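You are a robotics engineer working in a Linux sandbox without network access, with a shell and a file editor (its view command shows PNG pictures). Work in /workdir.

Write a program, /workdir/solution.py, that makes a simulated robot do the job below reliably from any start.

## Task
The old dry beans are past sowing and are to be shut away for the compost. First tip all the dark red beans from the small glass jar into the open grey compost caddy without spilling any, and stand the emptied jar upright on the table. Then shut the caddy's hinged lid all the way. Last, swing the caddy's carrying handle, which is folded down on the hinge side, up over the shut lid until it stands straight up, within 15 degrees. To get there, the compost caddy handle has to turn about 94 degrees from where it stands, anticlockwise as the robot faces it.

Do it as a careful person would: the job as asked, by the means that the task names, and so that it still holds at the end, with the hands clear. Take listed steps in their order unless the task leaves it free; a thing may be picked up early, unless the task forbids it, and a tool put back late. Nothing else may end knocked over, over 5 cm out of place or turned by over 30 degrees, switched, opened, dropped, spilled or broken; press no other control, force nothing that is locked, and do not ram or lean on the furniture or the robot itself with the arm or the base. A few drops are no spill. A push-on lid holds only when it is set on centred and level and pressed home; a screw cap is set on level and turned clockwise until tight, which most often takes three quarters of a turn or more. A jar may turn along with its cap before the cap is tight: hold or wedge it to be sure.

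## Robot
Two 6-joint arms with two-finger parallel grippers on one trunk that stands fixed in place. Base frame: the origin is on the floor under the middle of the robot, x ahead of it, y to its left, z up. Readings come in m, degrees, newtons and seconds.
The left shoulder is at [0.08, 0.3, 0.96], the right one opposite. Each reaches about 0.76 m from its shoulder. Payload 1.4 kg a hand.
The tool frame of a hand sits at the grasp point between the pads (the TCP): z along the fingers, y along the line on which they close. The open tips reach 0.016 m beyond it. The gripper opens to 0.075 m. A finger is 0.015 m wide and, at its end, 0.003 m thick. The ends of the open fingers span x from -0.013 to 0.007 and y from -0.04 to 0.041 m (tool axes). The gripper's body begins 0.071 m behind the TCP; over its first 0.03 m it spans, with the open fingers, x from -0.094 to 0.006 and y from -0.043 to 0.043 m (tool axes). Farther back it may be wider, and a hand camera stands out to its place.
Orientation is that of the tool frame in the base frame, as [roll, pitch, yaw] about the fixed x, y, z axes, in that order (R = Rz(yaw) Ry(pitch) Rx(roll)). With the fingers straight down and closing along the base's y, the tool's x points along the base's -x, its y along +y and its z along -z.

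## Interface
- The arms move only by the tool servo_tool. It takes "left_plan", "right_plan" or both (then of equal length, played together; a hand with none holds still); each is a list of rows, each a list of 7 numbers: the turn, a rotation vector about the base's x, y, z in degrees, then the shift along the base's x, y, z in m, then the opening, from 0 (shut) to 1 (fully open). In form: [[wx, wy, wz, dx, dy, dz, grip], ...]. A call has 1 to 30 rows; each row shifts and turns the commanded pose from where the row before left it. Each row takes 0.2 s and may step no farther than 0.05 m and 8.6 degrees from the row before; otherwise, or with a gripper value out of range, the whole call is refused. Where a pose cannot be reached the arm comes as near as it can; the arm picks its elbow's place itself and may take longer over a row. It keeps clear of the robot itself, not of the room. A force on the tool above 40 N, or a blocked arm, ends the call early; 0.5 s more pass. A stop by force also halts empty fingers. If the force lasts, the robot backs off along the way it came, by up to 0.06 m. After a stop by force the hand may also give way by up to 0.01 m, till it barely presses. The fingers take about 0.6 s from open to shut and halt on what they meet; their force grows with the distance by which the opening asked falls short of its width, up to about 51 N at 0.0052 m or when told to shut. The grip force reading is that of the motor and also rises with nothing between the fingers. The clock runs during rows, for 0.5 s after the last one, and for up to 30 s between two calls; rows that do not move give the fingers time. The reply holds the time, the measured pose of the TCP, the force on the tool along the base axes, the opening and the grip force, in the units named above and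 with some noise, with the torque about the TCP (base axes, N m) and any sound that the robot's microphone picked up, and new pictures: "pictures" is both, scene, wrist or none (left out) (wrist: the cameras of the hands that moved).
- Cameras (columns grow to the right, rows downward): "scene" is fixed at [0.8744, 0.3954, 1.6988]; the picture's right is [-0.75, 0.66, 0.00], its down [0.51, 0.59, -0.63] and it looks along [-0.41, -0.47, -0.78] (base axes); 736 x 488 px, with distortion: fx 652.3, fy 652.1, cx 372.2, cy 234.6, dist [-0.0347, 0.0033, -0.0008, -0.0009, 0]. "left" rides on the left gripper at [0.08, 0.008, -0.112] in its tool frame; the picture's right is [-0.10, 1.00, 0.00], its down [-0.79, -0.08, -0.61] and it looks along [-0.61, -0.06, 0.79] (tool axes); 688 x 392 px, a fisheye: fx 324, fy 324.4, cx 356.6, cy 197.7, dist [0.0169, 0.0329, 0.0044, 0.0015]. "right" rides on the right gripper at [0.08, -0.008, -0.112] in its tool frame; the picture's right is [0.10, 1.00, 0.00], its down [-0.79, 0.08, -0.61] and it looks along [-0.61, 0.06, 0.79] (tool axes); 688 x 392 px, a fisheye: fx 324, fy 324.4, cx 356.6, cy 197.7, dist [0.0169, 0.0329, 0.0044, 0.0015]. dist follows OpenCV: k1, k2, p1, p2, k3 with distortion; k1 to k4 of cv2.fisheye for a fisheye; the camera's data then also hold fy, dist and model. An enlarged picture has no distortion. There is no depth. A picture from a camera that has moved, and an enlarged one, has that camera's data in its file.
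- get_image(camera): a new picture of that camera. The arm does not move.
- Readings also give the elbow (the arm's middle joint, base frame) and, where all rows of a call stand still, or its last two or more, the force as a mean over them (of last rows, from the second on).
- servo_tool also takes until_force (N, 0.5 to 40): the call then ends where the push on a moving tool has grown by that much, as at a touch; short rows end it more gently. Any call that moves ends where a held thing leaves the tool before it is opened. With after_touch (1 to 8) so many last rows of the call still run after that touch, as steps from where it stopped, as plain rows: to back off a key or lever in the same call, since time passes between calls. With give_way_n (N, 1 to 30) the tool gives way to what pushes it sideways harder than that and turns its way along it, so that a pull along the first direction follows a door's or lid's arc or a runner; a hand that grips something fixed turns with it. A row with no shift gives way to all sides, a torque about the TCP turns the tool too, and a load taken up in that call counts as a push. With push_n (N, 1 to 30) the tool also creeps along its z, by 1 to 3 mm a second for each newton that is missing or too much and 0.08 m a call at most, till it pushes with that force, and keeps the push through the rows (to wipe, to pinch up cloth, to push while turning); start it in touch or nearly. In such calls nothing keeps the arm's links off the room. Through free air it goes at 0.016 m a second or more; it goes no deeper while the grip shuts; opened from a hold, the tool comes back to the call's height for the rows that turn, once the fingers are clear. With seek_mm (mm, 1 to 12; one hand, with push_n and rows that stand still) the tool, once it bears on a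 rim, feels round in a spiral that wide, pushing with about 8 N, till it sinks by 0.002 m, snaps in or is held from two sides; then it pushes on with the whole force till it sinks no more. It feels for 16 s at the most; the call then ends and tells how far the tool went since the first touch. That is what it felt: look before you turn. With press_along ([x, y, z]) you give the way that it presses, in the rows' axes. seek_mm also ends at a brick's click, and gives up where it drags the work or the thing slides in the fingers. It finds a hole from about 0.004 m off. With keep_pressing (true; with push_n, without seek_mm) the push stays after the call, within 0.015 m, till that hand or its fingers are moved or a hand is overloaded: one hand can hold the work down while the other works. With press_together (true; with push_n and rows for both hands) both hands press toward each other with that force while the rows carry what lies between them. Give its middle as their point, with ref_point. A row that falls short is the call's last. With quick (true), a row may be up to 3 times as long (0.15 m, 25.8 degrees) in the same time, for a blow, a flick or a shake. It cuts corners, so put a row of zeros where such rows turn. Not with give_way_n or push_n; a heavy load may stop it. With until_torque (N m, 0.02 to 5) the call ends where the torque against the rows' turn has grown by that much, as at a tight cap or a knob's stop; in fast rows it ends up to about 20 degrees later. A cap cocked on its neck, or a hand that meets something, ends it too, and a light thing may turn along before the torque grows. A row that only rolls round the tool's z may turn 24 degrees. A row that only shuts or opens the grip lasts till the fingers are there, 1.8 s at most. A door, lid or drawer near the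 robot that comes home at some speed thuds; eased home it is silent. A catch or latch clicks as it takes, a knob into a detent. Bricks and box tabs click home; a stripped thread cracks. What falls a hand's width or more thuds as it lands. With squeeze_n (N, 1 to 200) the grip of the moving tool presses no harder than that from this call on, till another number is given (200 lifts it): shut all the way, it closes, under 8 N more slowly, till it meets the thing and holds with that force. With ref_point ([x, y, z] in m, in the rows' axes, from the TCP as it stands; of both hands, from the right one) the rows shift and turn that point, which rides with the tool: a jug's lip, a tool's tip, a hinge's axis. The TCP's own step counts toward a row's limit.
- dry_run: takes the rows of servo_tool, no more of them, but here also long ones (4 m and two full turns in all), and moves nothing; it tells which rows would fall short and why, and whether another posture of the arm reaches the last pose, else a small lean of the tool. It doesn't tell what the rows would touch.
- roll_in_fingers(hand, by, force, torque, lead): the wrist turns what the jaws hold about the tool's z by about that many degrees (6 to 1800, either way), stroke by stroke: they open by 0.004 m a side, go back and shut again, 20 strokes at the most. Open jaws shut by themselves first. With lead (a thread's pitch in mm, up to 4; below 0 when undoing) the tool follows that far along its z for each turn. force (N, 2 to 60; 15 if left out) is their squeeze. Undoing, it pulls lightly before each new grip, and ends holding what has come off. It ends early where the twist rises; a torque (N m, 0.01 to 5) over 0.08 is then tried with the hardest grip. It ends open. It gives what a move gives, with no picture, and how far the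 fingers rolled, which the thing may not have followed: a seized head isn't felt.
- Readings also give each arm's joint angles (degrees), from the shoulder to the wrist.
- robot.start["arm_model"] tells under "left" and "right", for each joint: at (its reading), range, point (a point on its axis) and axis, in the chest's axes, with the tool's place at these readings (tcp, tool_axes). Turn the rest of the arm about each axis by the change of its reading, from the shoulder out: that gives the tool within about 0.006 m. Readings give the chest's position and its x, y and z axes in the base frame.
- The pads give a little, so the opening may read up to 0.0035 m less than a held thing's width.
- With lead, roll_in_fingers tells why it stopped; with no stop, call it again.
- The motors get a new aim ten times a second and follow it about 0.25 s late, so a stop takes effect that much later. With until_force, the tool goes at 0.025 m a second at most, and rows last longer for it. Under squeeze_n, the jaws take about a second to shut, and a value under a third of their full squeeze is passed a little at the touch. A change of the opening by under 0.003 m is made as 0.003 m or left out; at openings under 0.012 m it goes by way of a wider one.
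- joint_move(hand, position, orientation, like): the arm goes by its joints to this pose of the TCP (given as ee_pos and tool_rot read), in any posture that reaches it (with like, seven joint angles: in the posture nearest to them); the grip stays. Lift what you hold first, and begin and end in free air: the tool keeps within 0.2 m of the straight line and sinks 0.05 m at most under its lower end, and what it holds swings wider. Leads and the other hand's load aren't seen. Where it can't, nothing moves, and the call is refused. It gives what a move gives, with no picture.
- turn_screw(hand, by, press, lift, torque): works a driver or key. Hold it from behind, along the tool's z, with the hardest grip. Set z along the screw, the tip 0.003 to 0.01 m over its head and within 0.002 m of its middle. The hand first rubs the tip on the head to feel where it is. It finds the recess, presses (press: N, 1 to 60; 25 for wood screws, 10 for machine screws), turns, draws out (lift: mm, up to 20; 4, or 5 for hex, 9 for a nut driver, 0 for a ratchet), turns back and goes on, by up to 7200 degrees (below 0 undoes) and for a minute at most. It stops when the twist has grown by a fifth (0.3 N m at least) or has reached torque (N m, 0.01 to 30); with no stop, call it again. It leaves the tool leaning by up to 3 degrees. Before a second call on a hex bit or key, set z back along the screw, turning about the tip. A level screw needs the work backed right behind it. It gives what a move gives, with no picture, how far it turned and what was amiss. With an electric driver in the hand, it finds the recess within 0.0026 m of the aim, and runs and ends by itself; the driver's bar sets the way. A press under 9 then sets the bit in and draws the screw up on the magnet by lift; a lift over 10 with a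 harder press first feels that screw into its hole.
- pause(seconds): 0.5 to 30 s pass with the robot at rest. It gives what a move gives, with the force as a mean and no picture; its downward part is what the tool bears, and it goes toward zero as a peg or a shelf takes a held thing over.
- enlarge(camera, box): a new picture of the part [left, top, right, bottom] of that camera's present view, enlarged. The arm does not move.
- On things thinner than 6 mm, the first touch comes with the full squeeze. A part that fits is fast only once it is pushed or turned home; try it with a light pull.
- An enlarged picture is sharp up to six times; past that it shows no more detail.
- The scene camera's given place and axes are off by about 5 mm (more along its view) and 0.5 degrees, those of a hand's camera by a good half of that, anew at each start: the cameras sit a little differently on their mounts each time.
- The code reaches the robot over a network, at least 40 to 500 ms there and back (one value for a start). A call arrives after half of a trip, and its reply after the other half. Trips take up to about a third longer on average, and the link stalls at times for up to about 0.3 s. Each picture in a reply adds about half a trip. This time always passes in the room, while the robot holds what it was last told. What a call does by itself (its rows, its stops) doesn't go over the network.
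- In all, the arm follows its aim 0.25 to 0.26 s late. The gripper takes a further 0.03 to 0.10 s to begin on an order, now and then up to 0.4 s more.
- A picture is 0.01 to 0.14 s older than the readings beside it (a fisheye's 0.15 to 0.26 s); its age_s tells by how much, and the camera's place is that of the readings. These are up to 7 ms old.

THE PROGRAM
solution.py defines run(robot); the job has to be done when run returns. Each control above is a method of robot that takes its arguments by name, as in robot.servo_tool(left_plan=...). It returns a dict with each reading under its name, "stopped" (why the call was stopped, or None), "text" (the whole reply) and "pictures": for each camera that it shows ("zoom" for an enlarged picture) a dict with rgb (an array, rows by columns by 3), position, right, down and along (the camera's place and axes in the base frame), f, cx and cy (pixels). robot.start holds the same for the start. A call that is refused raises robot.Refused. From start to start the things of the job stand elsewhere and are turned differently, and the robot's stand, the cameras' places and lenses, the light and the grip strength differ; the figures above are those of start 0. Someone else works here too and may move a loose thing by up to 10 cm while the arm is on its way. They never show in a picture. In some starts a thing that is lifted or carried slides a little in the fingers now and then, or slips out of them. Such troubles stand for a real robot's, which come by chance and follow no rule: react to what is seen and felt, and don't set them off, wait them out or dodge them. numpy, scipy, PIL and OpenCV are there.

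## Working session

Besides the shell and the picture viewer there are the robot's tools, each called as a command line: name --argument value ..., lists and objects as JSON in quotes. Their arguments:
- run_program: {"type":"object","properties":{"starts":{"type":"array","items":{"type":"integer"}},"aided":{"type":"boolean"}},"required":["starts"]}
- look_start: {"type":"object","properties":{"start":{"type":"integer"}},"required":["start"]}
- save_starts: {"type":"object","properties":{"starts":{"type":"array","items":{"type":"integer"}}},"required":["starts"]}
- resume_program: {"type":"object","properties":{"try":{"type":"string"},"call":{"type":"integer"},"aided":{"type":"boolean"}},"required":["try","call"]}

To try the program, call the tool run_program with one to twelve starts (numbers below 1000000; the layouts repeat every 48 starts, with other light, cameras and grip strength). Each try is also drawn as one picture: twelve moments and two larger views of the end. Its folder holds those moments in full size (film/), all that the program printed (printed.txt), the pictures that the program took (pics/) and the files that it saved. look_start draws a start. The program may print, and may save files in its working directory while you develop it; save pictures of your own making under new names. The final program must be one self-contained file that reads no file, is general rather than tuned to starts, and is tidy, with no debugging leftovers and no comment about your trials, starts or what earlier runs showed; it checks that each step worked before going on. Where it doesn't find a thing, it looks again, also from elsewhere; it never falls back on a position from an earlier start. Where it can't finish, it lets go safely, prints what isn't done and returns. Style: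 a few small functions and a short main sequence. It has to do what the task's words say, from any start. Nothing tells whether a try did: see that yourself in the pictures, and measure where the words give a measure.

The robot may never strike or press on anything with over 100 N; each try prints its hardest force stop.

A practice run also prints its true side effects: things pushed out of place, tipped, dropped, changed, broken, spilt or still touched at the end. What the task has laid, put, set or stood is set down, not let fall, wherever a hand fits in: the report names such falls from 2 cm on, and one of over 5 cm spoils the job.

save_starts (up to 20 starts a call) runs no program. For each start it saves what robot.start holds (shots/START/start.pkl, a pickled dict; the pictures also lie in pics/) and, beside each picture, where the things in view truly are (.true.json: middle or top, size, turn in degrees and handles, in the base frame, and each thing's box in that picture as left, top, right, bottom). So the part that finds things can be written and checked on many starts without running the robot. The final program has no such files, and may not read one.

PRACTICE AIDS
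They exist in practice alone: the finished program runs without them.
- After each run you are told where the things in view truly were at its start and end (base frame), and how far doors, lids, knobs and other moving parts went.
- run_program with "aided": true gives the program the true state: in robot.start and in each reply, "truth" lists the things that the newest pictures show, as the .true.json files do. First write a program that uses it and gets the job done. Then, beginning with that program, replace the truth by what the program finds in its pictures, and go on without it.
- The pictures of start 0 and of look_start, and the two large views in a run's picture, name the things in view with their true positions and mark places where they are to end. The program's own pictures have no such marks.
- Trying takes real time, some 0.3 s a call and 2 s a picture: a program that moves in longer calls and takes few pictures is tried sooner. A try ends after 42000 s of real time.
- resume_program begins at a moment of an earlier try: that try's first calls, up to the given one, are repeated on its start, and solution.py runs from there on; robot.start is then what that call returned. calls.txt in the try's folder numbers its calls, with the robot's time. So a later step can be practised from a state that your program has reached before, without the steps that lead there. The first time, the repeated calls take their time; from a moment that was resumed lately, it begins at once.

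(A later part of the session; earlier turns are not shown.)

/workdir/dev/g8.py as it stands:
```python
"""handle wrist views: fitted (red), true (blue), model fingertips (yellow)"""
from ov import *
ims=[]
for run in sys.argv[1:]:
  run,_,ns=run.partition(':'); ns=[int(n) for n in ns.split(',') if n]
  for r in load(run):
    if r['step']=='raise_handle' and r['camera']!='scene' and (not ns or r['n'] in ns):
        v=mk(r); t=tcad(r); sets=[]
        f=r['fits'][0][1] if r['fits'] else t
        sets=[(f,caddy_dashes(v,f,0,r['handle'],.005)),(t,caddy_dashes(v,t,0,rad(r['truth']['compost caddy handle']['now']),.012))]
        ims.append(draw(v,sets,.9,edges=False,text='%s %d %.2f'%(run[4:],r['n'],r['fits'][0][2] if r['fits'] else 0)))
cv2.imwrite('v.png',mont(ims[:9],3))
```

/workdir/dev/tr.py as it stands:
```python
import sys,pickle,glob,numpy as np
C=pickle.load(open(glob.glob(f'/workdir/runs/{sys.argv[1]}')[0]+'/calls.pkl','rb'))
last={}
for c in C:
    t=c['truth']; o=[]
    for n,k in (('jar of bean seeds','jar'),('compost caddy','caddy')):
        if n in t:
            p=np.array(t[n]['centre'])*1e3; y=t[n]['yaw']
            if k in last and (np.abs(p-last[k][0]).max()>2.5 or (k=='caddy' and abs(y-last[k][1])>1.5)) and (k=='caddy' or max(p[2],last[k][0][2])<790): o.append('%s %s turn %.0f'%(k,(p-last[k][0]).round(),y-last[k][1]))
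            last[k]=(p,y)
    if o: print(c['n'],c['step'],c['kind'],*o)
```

run_program --starts '[63,66,79,82,114,121,83,84,85,86,87,88]' --aided true

```text
start 63: the program ran to its end; ended at 213 s after 88 calls; force stops 0; side effects: none; picture: runs/029_start63/film.png
truly, at the start (base frame, m): jar of bean seeds middle [0.617, -0.208, 0.783], turned -80.0 degrees; compost caddy middle [0.533, 0.165, 0.834], turned -55.0 degrees; patio table top [0.682, 0.138, 0.74], turned -45.0 degrees; compost caddy lid middle [0.64, 0.239, 1.019], turned to 108.0 degrees (shut 0.0, open 108.0); compost caddy handle middle [0.61, 0.218, 0.893], turned to -94.0 degrees (shut -94.0, open 94.0); sponge middle [0.117, 0.421, 0.756]; watering can middle [0.297, 0.566, 0.846], turned 135.0 degrees; garden trowel middle [0.612, 0.393, 0.755], turned -37.0 degrees; leaf stalk middle [0.615, 0.575, 1.02], turned to -0.0 degrees (shut 0.0, open 60.0)
truly, at the end (base frame, m): jar of bean seeds middle [0.619, -0.209, 0.783], turned -84.0 degrees; compost caddy middle [0.534, 0.165, 0.834], turned -55.0 degrees; patio table top [0.682, 0.138, 0.74], turned -45.0 degrees; compost caddy lid middle [0.533, 0.165, 0.935], turned to -0.0 degrees (shut 0.0, open 108.0); compost caddy handle middle [0.536, 0.167, 0.994], turned to -1.6 degrees (shut -94.0, open 94.0); watering can middle [0.297, 0.566, 0.846], turned 135.0 degrees; sponge middle [0.117, 0.421, 0.756]; leaf stalk middle [0.615, 0.575, 1.02], turned to -0.0 degrees (shut 0.0, open 60.0)
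truly, parts that move: compost caddy lid turns from 0 (shut) to 108 (open) degrees: 108 at the start, -0 to 108 on the way, -0 at the end; compost caddy handle turns from -94 (shut) to 94 (open) degrees: -94 at the start, -94 to -1.6 on the way, -1.6 at the end; leaf stalk turns from 0 (shut) to 60 (open) degrees: -0 at the start, -0 to -0 on the way, -0 at the end; leaf stalk turns from 0 (shut) to 60 (open) degrees: -0 at the start, -0 to -0 on the way, -0 at the end; leaf stalk turns from 0 (shut) to 60 (open) degrees: -0 at the start, -0 to -0 on the way, -0 at the end; leaf stalk turns from 0 (shut) to 60 (open) degrees: 0 at the start, 0 to 0 on the way, 0 at the end; pail handle turns from 104 (shut) to 0 (open) degrees: 104 at the start, 104 to 104 on the way, 104 at the end; leaf stalk turns from 0 (shut) to 60 (open) degrees: -0 at the start, -0 to -0 on the way, -0 at the end

start 66: the program ran to its end; ended at 267 s after 128 calls; force stops 0; side effects: none; picture: runs/029_start66/film.png
truly, at the start (base frame, m): jar of bean seeds middle [0.715, 0.002, 0.783], turned 41.0 degrees; compost caddy middle [0.508, 0.083, 0.834], turned -41.0 degrees; patio table top [0.753, 0.209, 0.74], turned -45.0 degrees; compost caddy lid middle [0.594, 0.18, 1.019], turned to 108.0 degrees (shut 0.0, open 108.0); compost caddy handle middle [0.57, 0.153, 0.893], turned to -94.0 degrees (shut -94.0, open 94.0); sponge middle [0.187, 0.491, 0.756]; watering can middle [0.368, 0.636, 0.846], turned 135.0 degrees; garden trowel middle [0.683, 0.464, 0.755], turned -37.0 degrees
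truly, at the end (base frame, m): jar of bean seeds middle [0.691, -0.061, 0.783], turned 27.0 degrees; compost caddy middle [0.508, 0.083, 0.834], turned -41.0 degrees; patio table top [0.753, 0.209, 0.74], turned -45.0 degrees; compost caddy lid middle [0.508, 0.082, 0.935], turned to -0.0 degrees (shut 0.0, open 108.0); compost caddy handle middle [0.508, 0.082, 0.994], turned to 0.4 degrees (shut -94.0, open 94.0); sponge middle [0.187, 0.491, 0.756]; watering can middle [0.368, 0.636, 0.846], turned 135.0 degrees
truly, parts that move: compost caddy lid turns from 0 (shut) to 108 (open) degrees: 108 at the start, -0 to 108 on the way, -0 at the end; compost caddy handle turns from -94 (shut) to 94 (open) degrees: -94 at the start, -94 to 0.4 on the way, 0.4 at the end; leaf stalk turns from 0 (shut) to 60 (open) degrees: -0 at the start, -0 to -0 on the way, -0 at the end; leaf stalk turns from 0 (shut) to 60 (open) degrees: 0 at the start, 0 to 0 on the way, 0 at the end; leaf stalk turns from 0 (shut) to 60 (open) degrees: -0 at the start, -0 to -0 on the way, -0 at the end

start 79: the program ran to its end; ended at 352 s after 131 calls; force stops 0; side effects: none; picture: runs/029_start79/film.png
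truly, at the start (base frame, m): jar of bean seeds middle [0.708, -0.094, 0.783], turned 35.0 degrees; compost caddy middle [0.44, 0.059, 0.834], turned -113.0 degrees; patio table top [0.647, 0.173, 0.74], turned -45.0 degrees; compost caddy lid middle [0.56, 0.009, 1.019], turned to 108.0 degrees (shut 0.0, open 108.0); compost caddy handle middle [0.526, 0.023, 0.893], turned to -94.0 degrees (shut -94.0, open 94.0); garden trowel middle [0.577, 0.428, 0.755], turned -37.0 degrees; watering can middle [0.262, 0.601, 0.846], turned 135.0 degrees; sponge middle [0.081, 0.456, 0.756]; leaf stalk middle [0.579, 0.61, 1.02], turned to -0.0 degrees (shut 0.0, open 60.0); elephant ear plant middle [0.707, 0.523, 0.898], turned -45.0 degrees; grey clay pot middle [0.707, 0.524, 0.812], turned -45.0 degrees
truly, at the end (base frame, m): jar of bean seeds middle [0.711, -0.091, 0.783], turned 27.0 degrees; compost caddy middle [0.44, 0.06, 0.834], turned -113.0 degrees; patio table top [0.647, 0.173, 0.74], turned -45.0 degrees; compost caddy lid middle [0.439, 0.06, 0.935], turned to -0.0 degrees (shut 0.0, open 108.0); compost caddy handle middle [0.438, 0.06, 0.994], turned to 1.0 degrees (shut -94.0, open 94.0); watering can middle [0.262, 0.601, 0.846], turned 135.0 degrees; leaf stalk middle [0.579, 0.61, 1.02], turned to -0.0 degrees (shut 0.0, open 60.0); sponge middle [0.081, 0.456, 0.756]
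truly, parts that move: compost caddy lid turns from 0 (shut) to 108 (open) degrees: 108 at the start, -0 to 108 on the way, -0 at the end; compost caddy handle turns from -94 (shut) to 94 (open) degrees: -94 at the start, -94 to 8.7 on the way, 1 at the end; leaf stalk turns from 0 (shut) to 60 (open) degrees: -0 at the start, -0 to -0 on the way, -0 at the end
raise_handle: the caddy doesn't stand where the hand expects it
raise_handle: the caddy doesn't stand where the hand expects it

start 82: the program ran to its end; ended at 279 s after 125 calls; force stops 0; side effects: none; picture: runs/029_start82/film.png
truly, at the start (base frame, m): jar of bean seeds middle [0.804, -0.152, 0.783], turned 52.0 degrees; compost caddy middle [0.483, -0.003, 0.834], turned -147.0 degrees; patio table top [0.682, 0.138, 0.74], turned -45.0 degrees; compost caddy lid middle [0.555, -0.112, 1.019], turned to 108.0 degrees (shut 0.0, open 108.0); compost caddy handle middle [0.534, -0.082, 0.893], turned to -94.0 degrees (shut -94.0, open 94.0); garden trowel middle [0.612, 0.393, 0.755], turned -37.0 degrees; watering can middle [0.297, 0.566, 0.846], turned 135.0 degrees; sponge middle [0.117, 0.421, 0.756]; leaf stalk middle [0.615, 0.575, 1.02], turned to -0.0 degrees (shut 0.0, open 60.0); elephant ear plant middle [0.743, 0.488, 0.898], turned -45.0 degrees; grey clay pot middle [0.742, 0.488, 0.812], turned -45.0 degrees
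truly, at the end (base frame, m): jar of bean seeds middle [0.738, -0.162, 0.783], turned 49.0 degrees; compost caddy middle [0.484, 0.0, 0.834], turned -147.0 degrees; patio table top [0.682, 0.138, 0.74], turned -45.0 degrees; compost caddy lid middle [0.483, 0.001, 0.935], turned to -0.0 degrees (shut 0.0, open 108.0); compost caddy handle middle [0.486, -0.002, 0.994], turned to -2.0 degrees (shut -94.0, open 94.0); watering can middle [0.297, 0.566, 0.846], turned 135.0 degrees; sponge middle [0.117, 0.421, 0.756]; leaf stalk middle [0.615, 0.575, 1.02], turned to -0.0 degrees (shut 0.0, open 60.0)
truly, parts that move: compost caddy lid turns from 0 (shut) to 108 (open) degrees: 108 at the start, -0 to 108 on the way, -0 at the end; compost caddy handle turns from -94 (shut) to 94 (open) degrees: -94 at the start, -94 to -2 on the way, -2 at the end; leaf stalk turns from 0 (shut) to 60 (open) degrees: -0 at the start, -0 to -0 on the way, -0 at the end

start 114: the program ran to its end; ended at 255 s after 99 calls; force stops 0; side effects: none; picture: runs/029_start114/film.png
truly, at the start (base frame, m): jar of bean seeds middle [0.715, 0.002, 0.783], turned 41.0 degrees; compost caddy middle [0.508, 0.083, 0.834], turned -41.0 degrees; patio table top [0.753, 0.209, 0.74], turned -45.0 degrees; compost caddy lid middle [0.594, 0.18, 1.019], turned to 108.0 degrees (shut 0.0, open 108.0); compost caddy handle middle [0.57, 0.153, 0.893], turned to -94.0 degrees (shut -94.0, open 94.0); sponge middle [0.187, 0.491, 0.756]; watering can middle [0.368, 0.636, 0.846], turned 135.0 degrees; garden trowel middle [0.683, 0.464, 0.755], turned -37.0 degrees
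truly, at the end (base frame, m): jar of bean seeds middle [0.715, 0.0, 0.783], turned 52.0 degrees; compost caddy middle [0.508, 0.083, 0.834], turned -41.0 degrees; patio table top [0.753, 0.209, 0.74], turned -45.0 degrees; compost caddy lid middle [0.508, 0.082, 0.935], turned to -0.0 degrees (shut 0.0, open 108.0); compost caddy handle middle [0.507, 0.081, 0.994], turned to 1.0 degrees (shut -94.0, open 94.0); sponge middle [0.187, 0.491, 0.756]; watering can middle [0.368, 0.636, 0.846], turned 135.0 degrees
truly, parts that move: compost caddy lid turns from 0 (shut) to 108 (open) degrees: 108 at the start, -0 to 108 on the way, -0 at the end; compost caddy handle turns from -94 (shut) to 94 (open) degrees: -94 at the start, -94 to 1 on the way, 1 at the end; leaf stalk turns from 0 (shut) to 60 (open) degrees: -0 at the start, -0 to -0 on the way, -0 at the end; leaf stalk turns from 0 (shut) to 60 (open) degrees: 0 at the start, 0 to 0 on the way, 0 at the end; leaf stalk turns from 0 (shut) to 60 (open) degrees: -0 at the start, -0 to -0 on the way, -0 at the end

start 121: the program ran to its end; ended at 257 s after 115 calls; force stops 0; side effects: none; picture: runs/029_start121/film.png
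truly, at the start (base frame, m): jar of bean seeds middle [0.605, -0.033, 0.783], turned -177.0 degrees; compost caddy middle [0.402, 0.169, 0.834], turned -14.0 degrees; patio table top [0.647, 0.173, 0.74], turned -45.0 degrees; compost caddy lid middle [0.434, 0.295, 1.019], turned to 108.0 degrees (shut 0.0, open 108.0); compost caddy handle middle [0.425, 0.26, 0.893], turned to -94.0 degrees (shut -94.0, open 94.0); garden trowel middle [0.577, 0.428, 0.755], turned -37.0 degrees; watering can middle [0.262, 0.601, 0.846], turned 135.0 degrees; leaf stalk middle [0.579, 0.61, 1.02], turned to -0.0 degrees (shut 0.0, open 60.0); elephant ear plant middle [0.707, 0.523, 0.898], turned -45.0 degrees; grey clay pot middle [0.707, 0.524, 0.812], turned -45.0 degrees; elephant ear bulb middle [0.373, 0.788, 0.789], turned 115.0 degrees
truly, at the end (base frame, m): jar of bean seeds middle [0.605, -0.032, 0.783], turned -178.0 degrees; compost caddy middle [0.405, 0.151, 0.834], turned -26.0 degrees; patio table top [0.647, 0.173, 0.74], turned -45.0 degrees; compost caddy lid middle [0.404, 0.15, 0.935], turned to -0.0 degrees (shut 0.0, open 108.0); compost caddy handle middle [0.405, 0.15, 0.994], turned to 0.4 degrees (shut -94.0, open 94.0); watering can middle [0.262, 0.601, 0.846], turned 135.0 degrees; leaf stalk middle [0.579, 0.61, 1.02], turned to -0.0 degrees (shut 0.0, open 60.0)
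truly, parts that move: compost caddy lid turns from 0 (shut) to 108 (open) degrees: 108 at the start, -0 to 108 on the way, -0 at the end; compost caddy handle turns from -94 (shut) to 94 (open) degrees: -94 at the start, -94 to 0.4 on the way, 0.4 at the end; leaf stalk turns from 0 (shut) to 60 (open) degrees: -0 at the start, -0 to -0 on the way, -0 at the end; leaf stalk turns from 0 (shut) to 60 (open) degrees: -0 at the start, -0 to -0 on the way, -0 at the end; leaf stalk turns from 0 (shut) to 60 (open) degrees: 0 at the start, 0 to 0 on the way, 0 at the end; leaf stalk turns from 0 (shut) to 60 (open) degrees: -0 at the start, -0 to -0 on the way, -0 at the end
raise_handle: the left arm stopped in row 2 (left hand): the held thing left the tool; the commanded pose is n

start 83: the program ran to its end; ended at 227 s after 98 calls; force stops 0; side effects: none; picture: runs/029_start83/film.png
truly, at the start (base frame, m): jar of bean seeds middle [0.666, -0.191, 0.783], turned -11.0 degrees; compost caddy middle [0.55, 0.071, 0.834], turned 26.0 degrees; patio table top [0.682, 0.209, 0.74], turned -45.0 degrees; compost caddy lid middle [0.494, 0.188, 1.019], turned to 108.0 degrees (shut 0.0, open 108.0); compost caddy handle middle [0.51, 0.155, 0.893], turned to -94.0 degrees (shut -94.0, open 94.0); garden trowel middle [0.612, 0.464, 0.755], turned -37.0 degrees; watering can middle [0.297, 0.636, 0.846], turned 135.0 degrees; leaf stalk middle [0.615, 0.646, 1.02], turned to -0.0 degrees (shut 0.0, open 60.0); elephant ear plant middle [0.743, 0.558, 0.898], turned -45.0 degrees; grey clay pot middle [0.742, 0.559, 0.812], turned -45.0 degrees
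truly, at the end (base frame, m): jar of bean seeds middle [0.674, -0.188, 0.783], turned 0.0 degrees; compost caddy middle [0.551, 0.071, 0.834], turned 26.0 degrees; patio table top [0.682, 0.209, 0.74], turned -45.0 degrees; compost caddy lid middle [0.552, 0.07, 0.935], turned to -0.0 degrees (shut 0.0, open 108.0); compost caddy handle middle [0.553, 0.068, 0.994], turned to 1.8 degrees (shut -94.0, open 94.0); watering can middle [0.297, 0.636, 0.846], turned 135.0 degrees; sponge middle [0.117, 0.491, 0.756]
truly, parts that move: compost caddy lid turns from 0 (shut) to 108 (open) degrees: 108 at the start, -0 to 108 on the way, -0 at the end; compost caddy handle turns from -94 (shut) to 94 (open) degrees: -94 at the start, -94 to 1.8 on the way, 1.8 at the end; leaf stalk turns from 0 (shut) to 60 (open) degrees: -0 at the start, -0 to -0 on the way, -0 at the end

start 84: the program ran to its end; ended at 226 s after 99 calls; force stops 0; side effects: none; picture: runs/029_start84/film.png
truly, at the start (base frame, m): jar of bean seeds middle [0.641, -0.282, 0.783], turned -98.0 degrees; compost caddy middle [0.548, 0.114, 0.834], turned 4.0 degrees; patio table top [0.78, 0.015, 0.74], turned -90.0 degrees; compost caddy lid middle [0.538, 0.244, 1.019], turned to 108.0 degrees (shut 0.0, open 108.0); compost caddy handle middle [0.541, 0.207, 0.893], turned to -94.0 degrees (shut -94.0, open 94.0); green mixing tub middle [0.61, -0.55, 0.776], turned -90.0 degrees; soil scoop middle [0.78, -0.32, 0.761], turned -80.0 degrees; sponge middle [0.58, 0.615, 0.756]
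truly, at the end (base frame, m): jar of bean seeds middle [0.644, -0.281, 0.783], turned -101.0 degrees; compost caddy middle [0.548, 0.113, 0.834], turned 5.0 degrees; patio table top [0.78, 0.015, 0.74], turned -90.0 degrees; compost caddy lid middle [0.548, 0.112, 0.935], turned to -0.0 degrees (shut 0.0, open 108.0); compost caddy handle middle [0.549, 0.109, 0.994], turned to 2.4 degrees (shut -94.0, open 94.0)
truly, parts that move: compost caddy lid turns from 0 (shut) to 108 (open) degrees: 108 at the start, -0 to 108 on the way, -0 at the end; compost caddy handle turns from -94 (shut) to 94 (open) degrees: -94 at the start, -94 to 2.4 on the way, 2.4 at the end; leaf stalk turns from 0 (shut) to 60 (open) degrees: -0 at the start, -0 to -0 on the way, -0 at the end

start 85: the program ran to its end; ended at 242 s after 100 calls; force stops 0; side effects: none; picture: runs/029_start85/film.png
truly, at the start (base frame, m): jar of bean seeds middle [0.769, -0.287, 0.783], turned 160.0 degrees; compost caddy middle [0.571, -0.107, 0.834], turned 55.0 degrees; patio table top [0.718, 0.103, 0.74], turned -45.0 degrees; compost caddy lid middle [0.464, -0.032, 1.019], turned to 108.0 degrees (shut 0.0, open 108.0); compost caddy handle middle [0.494, -0.053, 0.893], turned to -94.0 degrees (shut -94.0, open 94.0); garden trowel middle [0.647, 0.358, 0.755], turned -37.0 degrees; watering can middle [0.332, 0.53, 0.846], turned 135.0 degrees; sponge middle [0.152, 0.385, 0.756]; leaf stalk middle [0.65, 0.54, 1.02], turned to -0.0 degrees (shut 0.0, open 60.0); elephant ear plant middle [0.778, 0.452, 0.898], turned -45.0 degrees; grey clay pot middle [0.777, 0.453, 0.812], turned -45.0 degrees; elephant ear bulb middle [0.443, 0.717, 0.789], turned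 115.0 degrees
truly, at the end (base frame, m): jar of bean seeds middle [0.771, -0.286, 0.783], turned 160.0 degrees; compost caddy middle [0.571, -0.107, 0.834], turned 55.0 degrees; patio table top [0.718, 0.103, 0.74], turned -45.0 degrees; compost caddy lid middle [0.572, -0.107, 0.935], turned to -0.0 degrees (shut 0.0, open 108.0); compost caddy handle middle [0.571, -0.106, 0.994], turned to -0.2 degrees (shut -94.0, open 94.0); watering can middle [0.332, 0.53, 0.846], turned 135.0 degrees; sponge middle [0.152, 0.385, 0.756]; leaf stalk middle [0.65, 0.54, 1.02], turned to -0.0 degrees (shut 0.0, open 60.0)
truly, parts that move: compost caddy lid turns from 0 (shut) to 108 (open) degrees: 108 at the start, -0 to 108 on the way, -0 at the end; compost caddy handle turns from -94 (shut) to 94 (open) degrees: -94 at the start, -94 to -0.2 on the way, -0.2 at the end; leaf stalk turns from 0 (shut) to 60 (open) degrees: -0 at the start, -0 to -0 on the way, -0 at the end; leaf stalk turns from 0 (shut) to 60 (open) degrees: -0 at the start, -0 to -0 on the way, -0 at the end; leaf stalk turns from 0 (shut) to 60 (open) degrees: 0 at the start, 0 to 0 on the way, 0 at the end

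start 86: the program ran to its end; ended at 231 s after 97 calls; force stops 0; side effects: none; picture: runs/029_start86/film.png
truly, at the start (base frame, m): jar of bean seeds middle [0.645, -0.194, 0.783], turned 76.0 degrees; compost caddy middle [0.534, -0.008, 0.834], turned -3.0 degrees; patio table top [0.718, 0.103, 0.74], turned -45.0 degrees; compost caddy lid middle [0.541, 0.122, 1.019], turned to 108.0 degrees (shut 0.0, open 108.0); compost caddy handle middle [0.539, 0.086, 0.893], turned to -94.0 degrees (shut -94.0, open 94.0); garden trowel middle [0.647, 0.358, 0.755], turned -37.0 degrees; watering can middle [0.332, 0.53, 0.846], turned 135.0 degrees; sponge middle [0.152, 0.385, 0.756]; leaf stalk middle [0.65, 0.54, 1.02], turned to -0.0 degrees (shut 0.0, open 60.0); elephant ear plant middle [0.778, 0.452, 0.898], turned -45.0 degrees; grey clay pot middle [0.777, 0.453, 0.812], turned -45.0 degrees; elephant ear bulb middle [0.443, 0.717, 0.789], turned 115.0 degrees
truly, at the end (base frame, m): jar of bean seeds middle [0.649, -0.188, 0.783], turned 75.0 degrees; compost caddy middle [0.534, -0.008, 0.834], turned -3.0 degrees; patio table top [0.718, 0.103, 0.74], turned -45.0 degrees; compost caddy lid middle [0.534, -0.009, 0.935], turned to -0.0 degrees (shut 0.0, open 108.0); compost caddy handle middle [0.535, -0.004, 0.994], turned to -2.6 degrees (shut -94.0, open 94.0); watering can middle [0.332, 0.53, 0.846], turned 135.0 degrees; sponge middle [0.152, 0.385, 0.756]
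truly, parts that move: compost caddy lid turns from 0 (shut) to 108 (open) degrees: 108 at the start, -0 to 108 on the way, -0 at the end; compost caddy handle turns from -94 (shut) to 94 (open) degrees: -94 at the start, -94 to -2.6 on the way, -2.6 at the end; leaf stalk turns from 0 (shut) to 60 (open) degrees: -0 at the start, -0 to -0 on the way, -0 at the end; leaf stalk turns from 0 (shut) to 60 (open) degrees: -0 at the start, -0 to -0 on the way, -0 at the end; leaf stalk turns from 0 (shut) to 60 (open) degrees: 0 at the start, 0 to 0 on the way, 0 at the end

start 87: the program ran to its end; ended at 254 s after 99 calls; force stops 0; side effects: none; picture: runs/029_start87/film.png
truly, at the start (base frame, m): jar of bean seeds middle [0.764, -0.212, 0.783], turned -4.0 degrees; compost caddy middle [0.648, 0.093, 0.834], turned -28.0 degrees; patio table top [0.718, 0.173, 0.74], turned -45.0 degrees; compost caddy lid middle [0.709, 0.208, 1.019], turned to 108.0 degrees (shut 0.0, open 108.0); compost caddy handle middle [0.692, 0.176, 0.893], turned to -94.0 degrees (shut -94.0, open 94.0); garden trowel middle [0.647, 0.428, 0.755], turned -37.0 degrees; sponge middle [0.152, 0.456, 0.756]; watering can middle [0.332, 0.601, 0.846], turned 135.0 degrees; leaf stalk middle [0.65, 0.61, 1.02], turned to -0.0 degrees (shut 0.0, open 60.0); elephant ear plant middle [0.778, 0.523, 0.898], turned -45.0 degrees; grey clay pot middle [0.777, 0.524, 0.812], turned -45.0 degrees
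truly, at the end (base frame, m): jar of bean seeds middle [0.765, -0.209, 0.783], turned -6.0 degrees; compost caddy middle [0.648, 0.093, 0.834], turned -28.0 degrees; patio table top [0.718, 0.173, 0.74], turned -45.0 degrees; compost caddy lid middle [0.647, 0.092, 0.935], turned to -0.0 degrees (shut 0.0, open 108.0); compost caddy handle middle [0.647, 0.091, 0.994], turned to 1.6 degrees (shut -94.0, open 94.0); watering can middle [0.332, 0.601, 0.846], turned 135.0 degrees; sponge middle [0.152, 0.456, 0.756]
truly, parts that move: compost caddy lid turns from 0 (shut) to 108 (open) degrees: 108 at the start, -0 to 108 on the way, -0 at the end; compost caddy handle turns from -94 (shut) to 94 (open) degrees: -94 at the start, -94 to 1.6 on the way, 1.6 at the end; leaf stalk turns from 0 (shut) to 60 (open) degrees: -0 at the start, -0 to -0 on the way, -0 at the end; leaf stalk turns from 0 (shut) to 60 (open) degrees: 0 at the start, 0 to 0 on the way, 0 at the end; leaf stalk turns from 0 (shut) to 60 (open) degrees: -0 at the start, -0 to -0 on the way, -0 at the end; leaf stalk turns from 0 (shut) to 60 (open) degrees: -0 at the start, -0 to -0 on the way, -0 at the end; leaf stalk turns from 0 (shut) to 60 (open) degrees: -0 at the start, -0 to -0 on the way, -0 at the end; pail handle turns from 104 (shut) to 0 (open) degrees: 104 at the start, 104 to 104 on the way, 104 at the end

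start 88: the program ran to its end; ended at 296 s after 130 calls; force stops 0; side effects: none; picture: runs/029_start88/film.png
truly, at the start (base frame, m): jar of bean seeds middle [0.282, -0.659, 0.783], turned 30.0 degrees; compost caddy middle [0.414, -0.238, 0.834], turned 7.0 degrees; patio table top [0.58, -0.385, 0.74], turned -90.0 degrees; compost caddy lid middle [0.398, -0.109, 1.019], turned to 108.0 degrees (shut 0.0, open 108.0); compost caddy handle middle [0.402, -0.145, 0.893], turned to -94.0 degrees (shut -94.0, open 94.0); sponge middle [0.38, 0.215, 0.756]; watering can middle [0.61, 0.19, 0.846], turned 90.0 degrees; extra large clay pot middle [0.73, 0.5, 0.873], turned -90.0 degrees; green mixing tub middle [0.41, -0.95, 0.776], turned -90.0 degrees; soil scoop middle [0.58, -0.72, 0.761], turned -80.0 degrees
truly, at the end (base frame, m): jar of bean seeds middle [0.295, -0.676, 0.783], turned 53.0 degrees; compost caddy middle [0.419, -0.25, 0.834], turned 6.0 degrees; patio table top [0.58, -0.385, 0.74], turned -90.0 degrees; compost caddy lid middle [0.419, -0.251, 0.935], turned to -0.0 degrees (shut 0.0, open 108.0); compost caddy handle middle [0.42, -0.255, 0.994], turned to 2.5 degrees (shut -94.0, open 94.0)
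truly, parts that move: compost caddy lid turns from 0 (shut) to 108 (open) degrees: 108 at the start, -0 to 108 on the way, -0 at the end; compost caddy handle turns from -94 (shut) to 94 (open) degrees: -94 at the start, -94 to 2.5 on the way, 2.5 at the end; leaf stalk turns from 0 (shut) to 60 (open) degrees: -0 at the start, -0 to -0 on the way, -0 at the end; leaf stalk turns from 0 (shut) to 60 (open) degrees: 0 at the start, 0 to 0 on the way, 0 at the end; leaf stalk turns from 0 (shut) to 60 (open) degrees: -0 at the start, -0 to -0 on the way, -0 at the end; leaf stalk turns from 0 (shut) to 60 (open) degrees: -0 at the start, -0 to -0 on the way, -0 at the end; leaf stalk turns from 0 (shut) to 60 (open) degrees: 0 at the start, 0 to 0 on the way, 0 at the end
raise_handle: the handle doesn't stand straight up
```

```bash
cd /workdir/dev; python sm.py 029; for s in 79 121 88; do echo "--- $s"; grep -A60 "== raise_handle" ../runs/029_start$s/log.txt | grep -v "route\|update" | cut -c1-130 | head -42; done; python g8.py 029_start79
```

```text
## 63 (L15) jar0.92 cad0.78 held0.68 pitch ['22', '21', '22'] empty ['0.60'] rest ['[0 0] 0'] beans ['0'] pour ['1.3'] settle max 5 handle [('-1.5', '-1.7'), ('-1.5', '-1.6')]
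## 66 (L18) jar0.94 cad0.78 held0.93 pitch ['25', '24', '32'] empty ['0.70'] rest ['[-13 -50] -6', '[0 0] 0'] beans ['0'] pour ['0.5'] settle max 5 handle [('-4.5', '-4.9'), ('1.5', '0.4'), ('1.5', '0.4')]
    moved: 22 empty_jar jar [-5 -1 3] turn 0
## 79 (L31) jar0.93 cad0.57 held0.92 pitch ['17', '19', '19'] empty ['0.47'] rest ['[0 0] 0'] beans ['0'] pour ['0.7'] settle max 4 handle [('-94.0', '-94.0'), ('-94.0', '-94.0'), ('-9.0', '-0.6'), ('7.5', '8.7'), ('7.5', '8.4'), ('0.0', '1.0')]
    HITCH raise_handle the caddy doesn't stand where the hand expects it
    HITCH raise_handle the caddy doesn't stand where the hand expects it
    moved: 49 empty_jar jar [-4 -1 0] turn -8
## 82 (L34) jar0.87 cad0.70 held0.97 pitch ['21', '24', '24'] empty ['0.52'] rest ['[-57  -9] 5', '[0 0] 0'] beans ['0'] pour ['0.9'] settle max 5 handle [('-1.5', '-2.0'), ('-1.5', '-2.0')]
    moved: 24 empty_jar jar [-6 -1 2] turn -1; 50 empty_jar jar [-5 -1 3] turn 0; 75 empty_jar jar [-4 -1 0] turn -6
## 83 (L35) jar0.95 cad0.77 held0.86 pitch ['20', '21', '22'] empty ['0.62'] rest ['[0 0] 0'] beans ['0'] pour ['1.2'] settle max 4 handle [('3.0', '1.3'), ('3.0', '1.8')]
## 84 (L36) jar0.81 cad0.86 held1.10 pitch ['21', '24', '24'] empty ['0.49'] rest ['[0 0] 0'] beans ['0'] pour ['1.5'] settle max 5 handle [('-4.5', '-2.7'), ('1.5', '1.9'), ('1.5', '2.4')]
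## 85 (L37) jar0.88 cad0.84 held0.88 pitch ['19', '17', '18'] empty ['0.56'] rest ['[0 0] -0'] beans ['0'] pour ['0.3'] settle max 5 handle [('-6.0', '-6.5'), ('0.0', '-0.3'), ('-1.5', '-0.2')]
## 86 (L38) jar0.94 cad0.82 held0.89 pitch ['26', '17', '21'] empty ['0.69'] rest ['[0 0] -0'] beans ['0'] pour ['0.9'] settle max 5 handle [('-1.5', '-2.6'), ('-1.5', '-2.6')]
## 87 (L39) jar0.89 cad0.81 held0.87 pitch ['19', '20', '19'] empty ['0.65'] rest ['[0 0] 0'] beans ['0'] pour ['2.9'] settle max 5 handle [('-4.5', '-3.9'), ('1.5', '1.6'), ('1.5', '1.6')]
## 88 (L40) jar0.87 cad0.78 held0.89 pitch ['19', '20', '26'] empty ['0.68'] rest ['[0 0] -1'] beans ['0'] pour ['0.8'] settle max 5 handle [('-9.0', '-9.1'), ('-9.0', '-9.8'), ('-27.0', '-28.3'), ('-94.0', '-94.0'), ('-94.0', '-94.0'), ('-13.5', '-11.6'), ('3.0', '2.5'), ('3.0', '2.5')]
    HITCH raise_handle the handle doesn't stand straight up
    moved: 16 empty_jar jar [ 4 -10 0] turn 15; 40 empty_jar jar [ 2 -5 1] turn 0; 84 raise_handle caddy [ 3 -8 0] turn 3; 117 raise_handle caddy [ 1 -1 0] turn -2; 118 raise_handle caddy [ 1 -3 0] turn -2
## 114 (L18) jar0.98 cad0.82 held0.94 pitch ['19', '18', '19'] empty ['0.65'] rest ['[ 0 -4] 1'] beans ['0'] pour ['0.3'] settle max 5 handle [('-4.5', '-3.9'), ('1.5', '1.0'), ('1.5', '1.0')]
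    moved: 21 empty_jar jar [-5 -1 4] turn 0
## 121 (L25) jar0.98 cad0.75 held1.09 pitch ['23', '29', '31'] empty ['0.65'] rest ['[0 0] 0'] beans ['0'] pour ['0.3'] settle max 6 handle [('-94.0', '-94.0'), ('-13.5', '-13.8'), ('0.0', '0.3'), ('0.0', '0.4')]
    HITCH raise_handle the left arm stopped in row 2 (left hand): the held thing left the tool; the commanded pose is now the measured one
    moved: 102 raise_handle caddy [ 1 -1 0] turn -2; 104 raise_handle caddy [ 1 -16 0] turn -9
--- 79
202.4 == raise_handle call 71
209.8 handle -94.0 - true -94.0 lid -0.0
209.8 plan_swing left 2.5
209.8 plan_swing right 0.9
217.8 grip right 0.037 -> 0.037
227.7 sight_caddy 80 turn [-0.  1. -0.] 0.83
227.7    lined_up [  4   8 -10] err [  6   4 -10   0]
233.7 sight_caddy 82 turn [-2.  1.  1.] 0.66
233.7    lined_up [-2 15 -8] err [ 1 11 -8  0]
237.7    settle [-2 -2  2] -> [-1  0  0] 1 [ 0.2  0.3 -0.4  0.1 -0.4 -0. ]
237.7 HITCH raise_handle the caddy doesn't stand where the hand expects it
237.7 PRINT raise_handle: the caddy doesn't stand where the hand expects it
237.7 == raise_handle call 85
248.1 handle -94.0 - true -94.0 lid -0.0
248.1 plan_swing left 2.5
248.1 plan_swing right 0.9
256.0 grip right 0.037 -> 0.037
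266.1 sight_caddy 95 turn [-1.  1. -1.] 0.83
266.1    lined_up [ 1  5 -9] err [ 4  2 -9  0]
272.1 HITCH raise_handle the caddy doesn't stand where the hand expects it
272.1 PRINT raise_handle: the caddy doesn't stand where the hand expects it
272.1 == raise_handle call 97
281.4 handle -94.0 - true -94.0 lid -0.0
281.4 plan_swing left 2.5
281.4 plan_swing right 0.9
289.0 grip right 0.037 -> 0.037
298.9 sight_caddy 106 turn [-1.  2.  0.] 0.81
298.9    lined_up [ 3  6 -9] err [ 7  4 -9  0]
304.9 sight_caddy 108 turn [-2.  0.  2.] 0.68
304.9    lined_up [-1 16 -7] err [ 2 13 -7  0]
309.0    settle [-1  0  3] -> [ 0 -1  1] 1 [ 0.1  0.3 -0.1  0.1 -0.2 -0. ]
309.0 sight_caddy 111 turn [ 1. -1.  0.] 0.57
309.0    lined_up [ 5  8 -6] err [ 8  5 -6  0]
314.1 grip right 0.024 -> 0.025
327.0    settle [ 3  0 -1] -> [ 3  0 -1] 0 [0. 0. 0. 0. 0. 0.]
327.0 handle -9.0 - true -0.6 lid -0.0
331.2    settle [ 2  0 -2] -> [ 2  0 -2] 0 [0. 0. 0. 0. 0. 0.]
331.2 handle 7.5 - true 8.7 lid -0.0
335.2    settle [-1  0 -2] -> [-1  0 -2] 0 [0. 0. 0. 0. 0. 0.]
335.2 handle 7.5 - true 8.4 lid -0.0
340.8 grip right 0.037 -> 0.037
350.4 handle 0.0 - true 1.0 lid -0.0
--- 121
165.2 == raise_handle call 70
172.3 handle -94.0 - true -94.0 lid -0.0
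172.3 plan_swing left 2.9
172.3 plan_swing right 21.0
179.6 grip left 0.037 -> 0.037
185.7 sight_caddy 78 turn [-5.  3. -1.] 0.75
185.7    lined_up [  9 -12  -3] err [ -4 -23  -3  -1]
190.8 sight_caddy 80 turn [ 1. -2. -0.] 0.98
190.8    lined_up [25  8  2] err [12 -3  2 -1]
193.8    settle [-2  1  2] -> [-1  1  1] 1 [-0.2  0.3 -0.3 -0.4  0.1  0. ]
193.8 sight_caddy 83 turn [-0.  0. -0.] 0.99
193.8    lined_up [25  9  2] err [12 -2  2 -1]
197.8    ! 85 ['stopped in row 2 (left hand): the held thing left the tool; the commanded pose is now the measured one']
199.2 grip left 0.037 -> 0.0374
201.4 HITCH raise_handle the left arm stopped in row 2 (left hand): the held thing left the tool; the commanded pose is now the me
201.4 PRINT raise_handle: the left arm stopped in row 2 (left hand): the held thing left the tool; the commanded pose is now the m
201.4 == raise_handle call 87
209.0 handle -94.0 - true -94.0 lid -0.0
209.0 plan_swing left 2.8
209.0 plan_swing right 22.4
215.6 grip left 0.037 -> 0.0374
221.8 sight_caddy 95 turn [-4.  3. -1.] 0.78
221.8    lined_up [  9 -12  -3] err [ -5 -23  -3  -1]
226.9 sight_caddy 97 turn [-0. -2. -1.] 0.96
226.9    lined_up [31  2  3] err [17 -8  3 -1]
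230.2    settle [-2  2  3] -> [1 0 2] 1 [-0.2  0.4 -0.2 -0.4  0.1  0. ]
230.2 sight_caddy 100 turn [-0.  0.  0.] 0.96
230.2    lined_up [28  8  1] err [14 -3  1 -1]
234.5 grip left 0.024 -> 0.0235
241.4    settle [1 2 2] -> [1 2 2] 0 [0. 0. 0. 0. 0. 0.]
241.4 handle -13.5 - true -13.8 lid -0.0
245.3    settle [0 2 3] -> [0 2 3] 0 [0. 0. 0. 0. 0. 0.]
245.3 handle 0.0 - true 0.3 lid -0.0
247.7 grip left 0.037 -> 0.0374
256.2 handle 0.0 - true 0.4 lid -0.0
256.2 == withdraw call 115
256.2 end real 393
--- 88
175.0 == raise_handle call 66
181.2 handle -94.0 - true -94.0 lid -0.0
181.2 plan_swing left 2.0
181.2 plan_swing right 3.2
188.5 grip left 0.037 -> 0.037
198.2 sight_caddy 75 turn [-2.  1.  0.] 0.78
198.2    lined_up [11 15 15] err [ 2 -3 15  0]
202.4 sight_caddy 77 turn [1. 0. 1.] 0.89
202.4    lined_up [ 9 13  8] err [ 1 -4  8  0]
205.7    settle [-2  3  0] -> [0 1 1] 1 [-0.1  0.3 -0.5  0.1  0.2 -0. ]
205.7 sight_caddy 80 turn [-0.  0.  0.] 0.89
205.7    lined_up [10 14  9] err [ 2 -3  9  0]
210.2 grip left 0.024 -> 0.024
217.8    settle [2 3 5] -> [2 1 3] 1 [-0.2  0.5 -0.1 -0.3 -0.1  0.1]
217.8 handle -9.0 - true -9.1 lid -0.0
221.2    settle [-1 -1  3] -> [-1 -1  3] 0 [-0.2  0.5 -0.1 -0.3 -0.1  0.1]
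221.2 handle -9.0 - true -9.8 lid -0.0
225.9    settle [ 0 -3  3] -> [ 0 -3  3] 0 [-0.2  0.5 -0.1 -0.3 -0.1  0.1]
225.9 handle -27.0 - true -28.3 lid -0.0
228.5 grip left 0.037 -> 0.0371
242.6 handle -94.0 - true -94.0 lid -0.0
242.6 HITCH raise_handle the handle doesn't stand straight up
242.6 PRINT raise_handle: the handle doesn't stand straight up
242.6 == raise_handle call 100
242.6 handle -94.0 - true -94.0 lid -0.0
242.6 plan_swing left 2.1
242.6 plan_swing right 1.8
250.7 grip right 0.037 -> 0.037
256.5 sight_caddy 106 turn [-2.  2.  3.] 0.89
256.5    lined_up [-2 14 -4] err [-11  -1  -4   0]
261.7 sight_caddy 108 turn [-0.  1.  1.] 0.89
261.7    lined_up [ 5 19  7] err [-4  4  7  0]
267.3    settle [-2  1 -6] -> [ 0 -1 -1] 3 [-0.2 -0.5  0.   0.3 -0.2 -0.1]
267.3 sight_caddy 113 turn [-0.  0. -0.] 0.91
267.3    lined_up [ 7 17  5] err [-2  1  5  0]
272.0 grip right 0.024 -> 0.024
279.9    settle [ 1  2 -4] -> [ 1  2 -4] 0 [0. 0. 0. 0. 0. 0.]
279.9 handle -13.5 - true -11.6 lid -0.0
284.9    settle [ 0  2 -6] -> [1 1 0] 1 [-0.1 -0.5 -0.2  0.1 -0.1 -0. ]
284.9 handle 3.0 - true 2.5 lid -0.0
287.6 grip right 0.037 -> 0.037
295.6 handle 3.0 - true 2.5 lid -0.0
```

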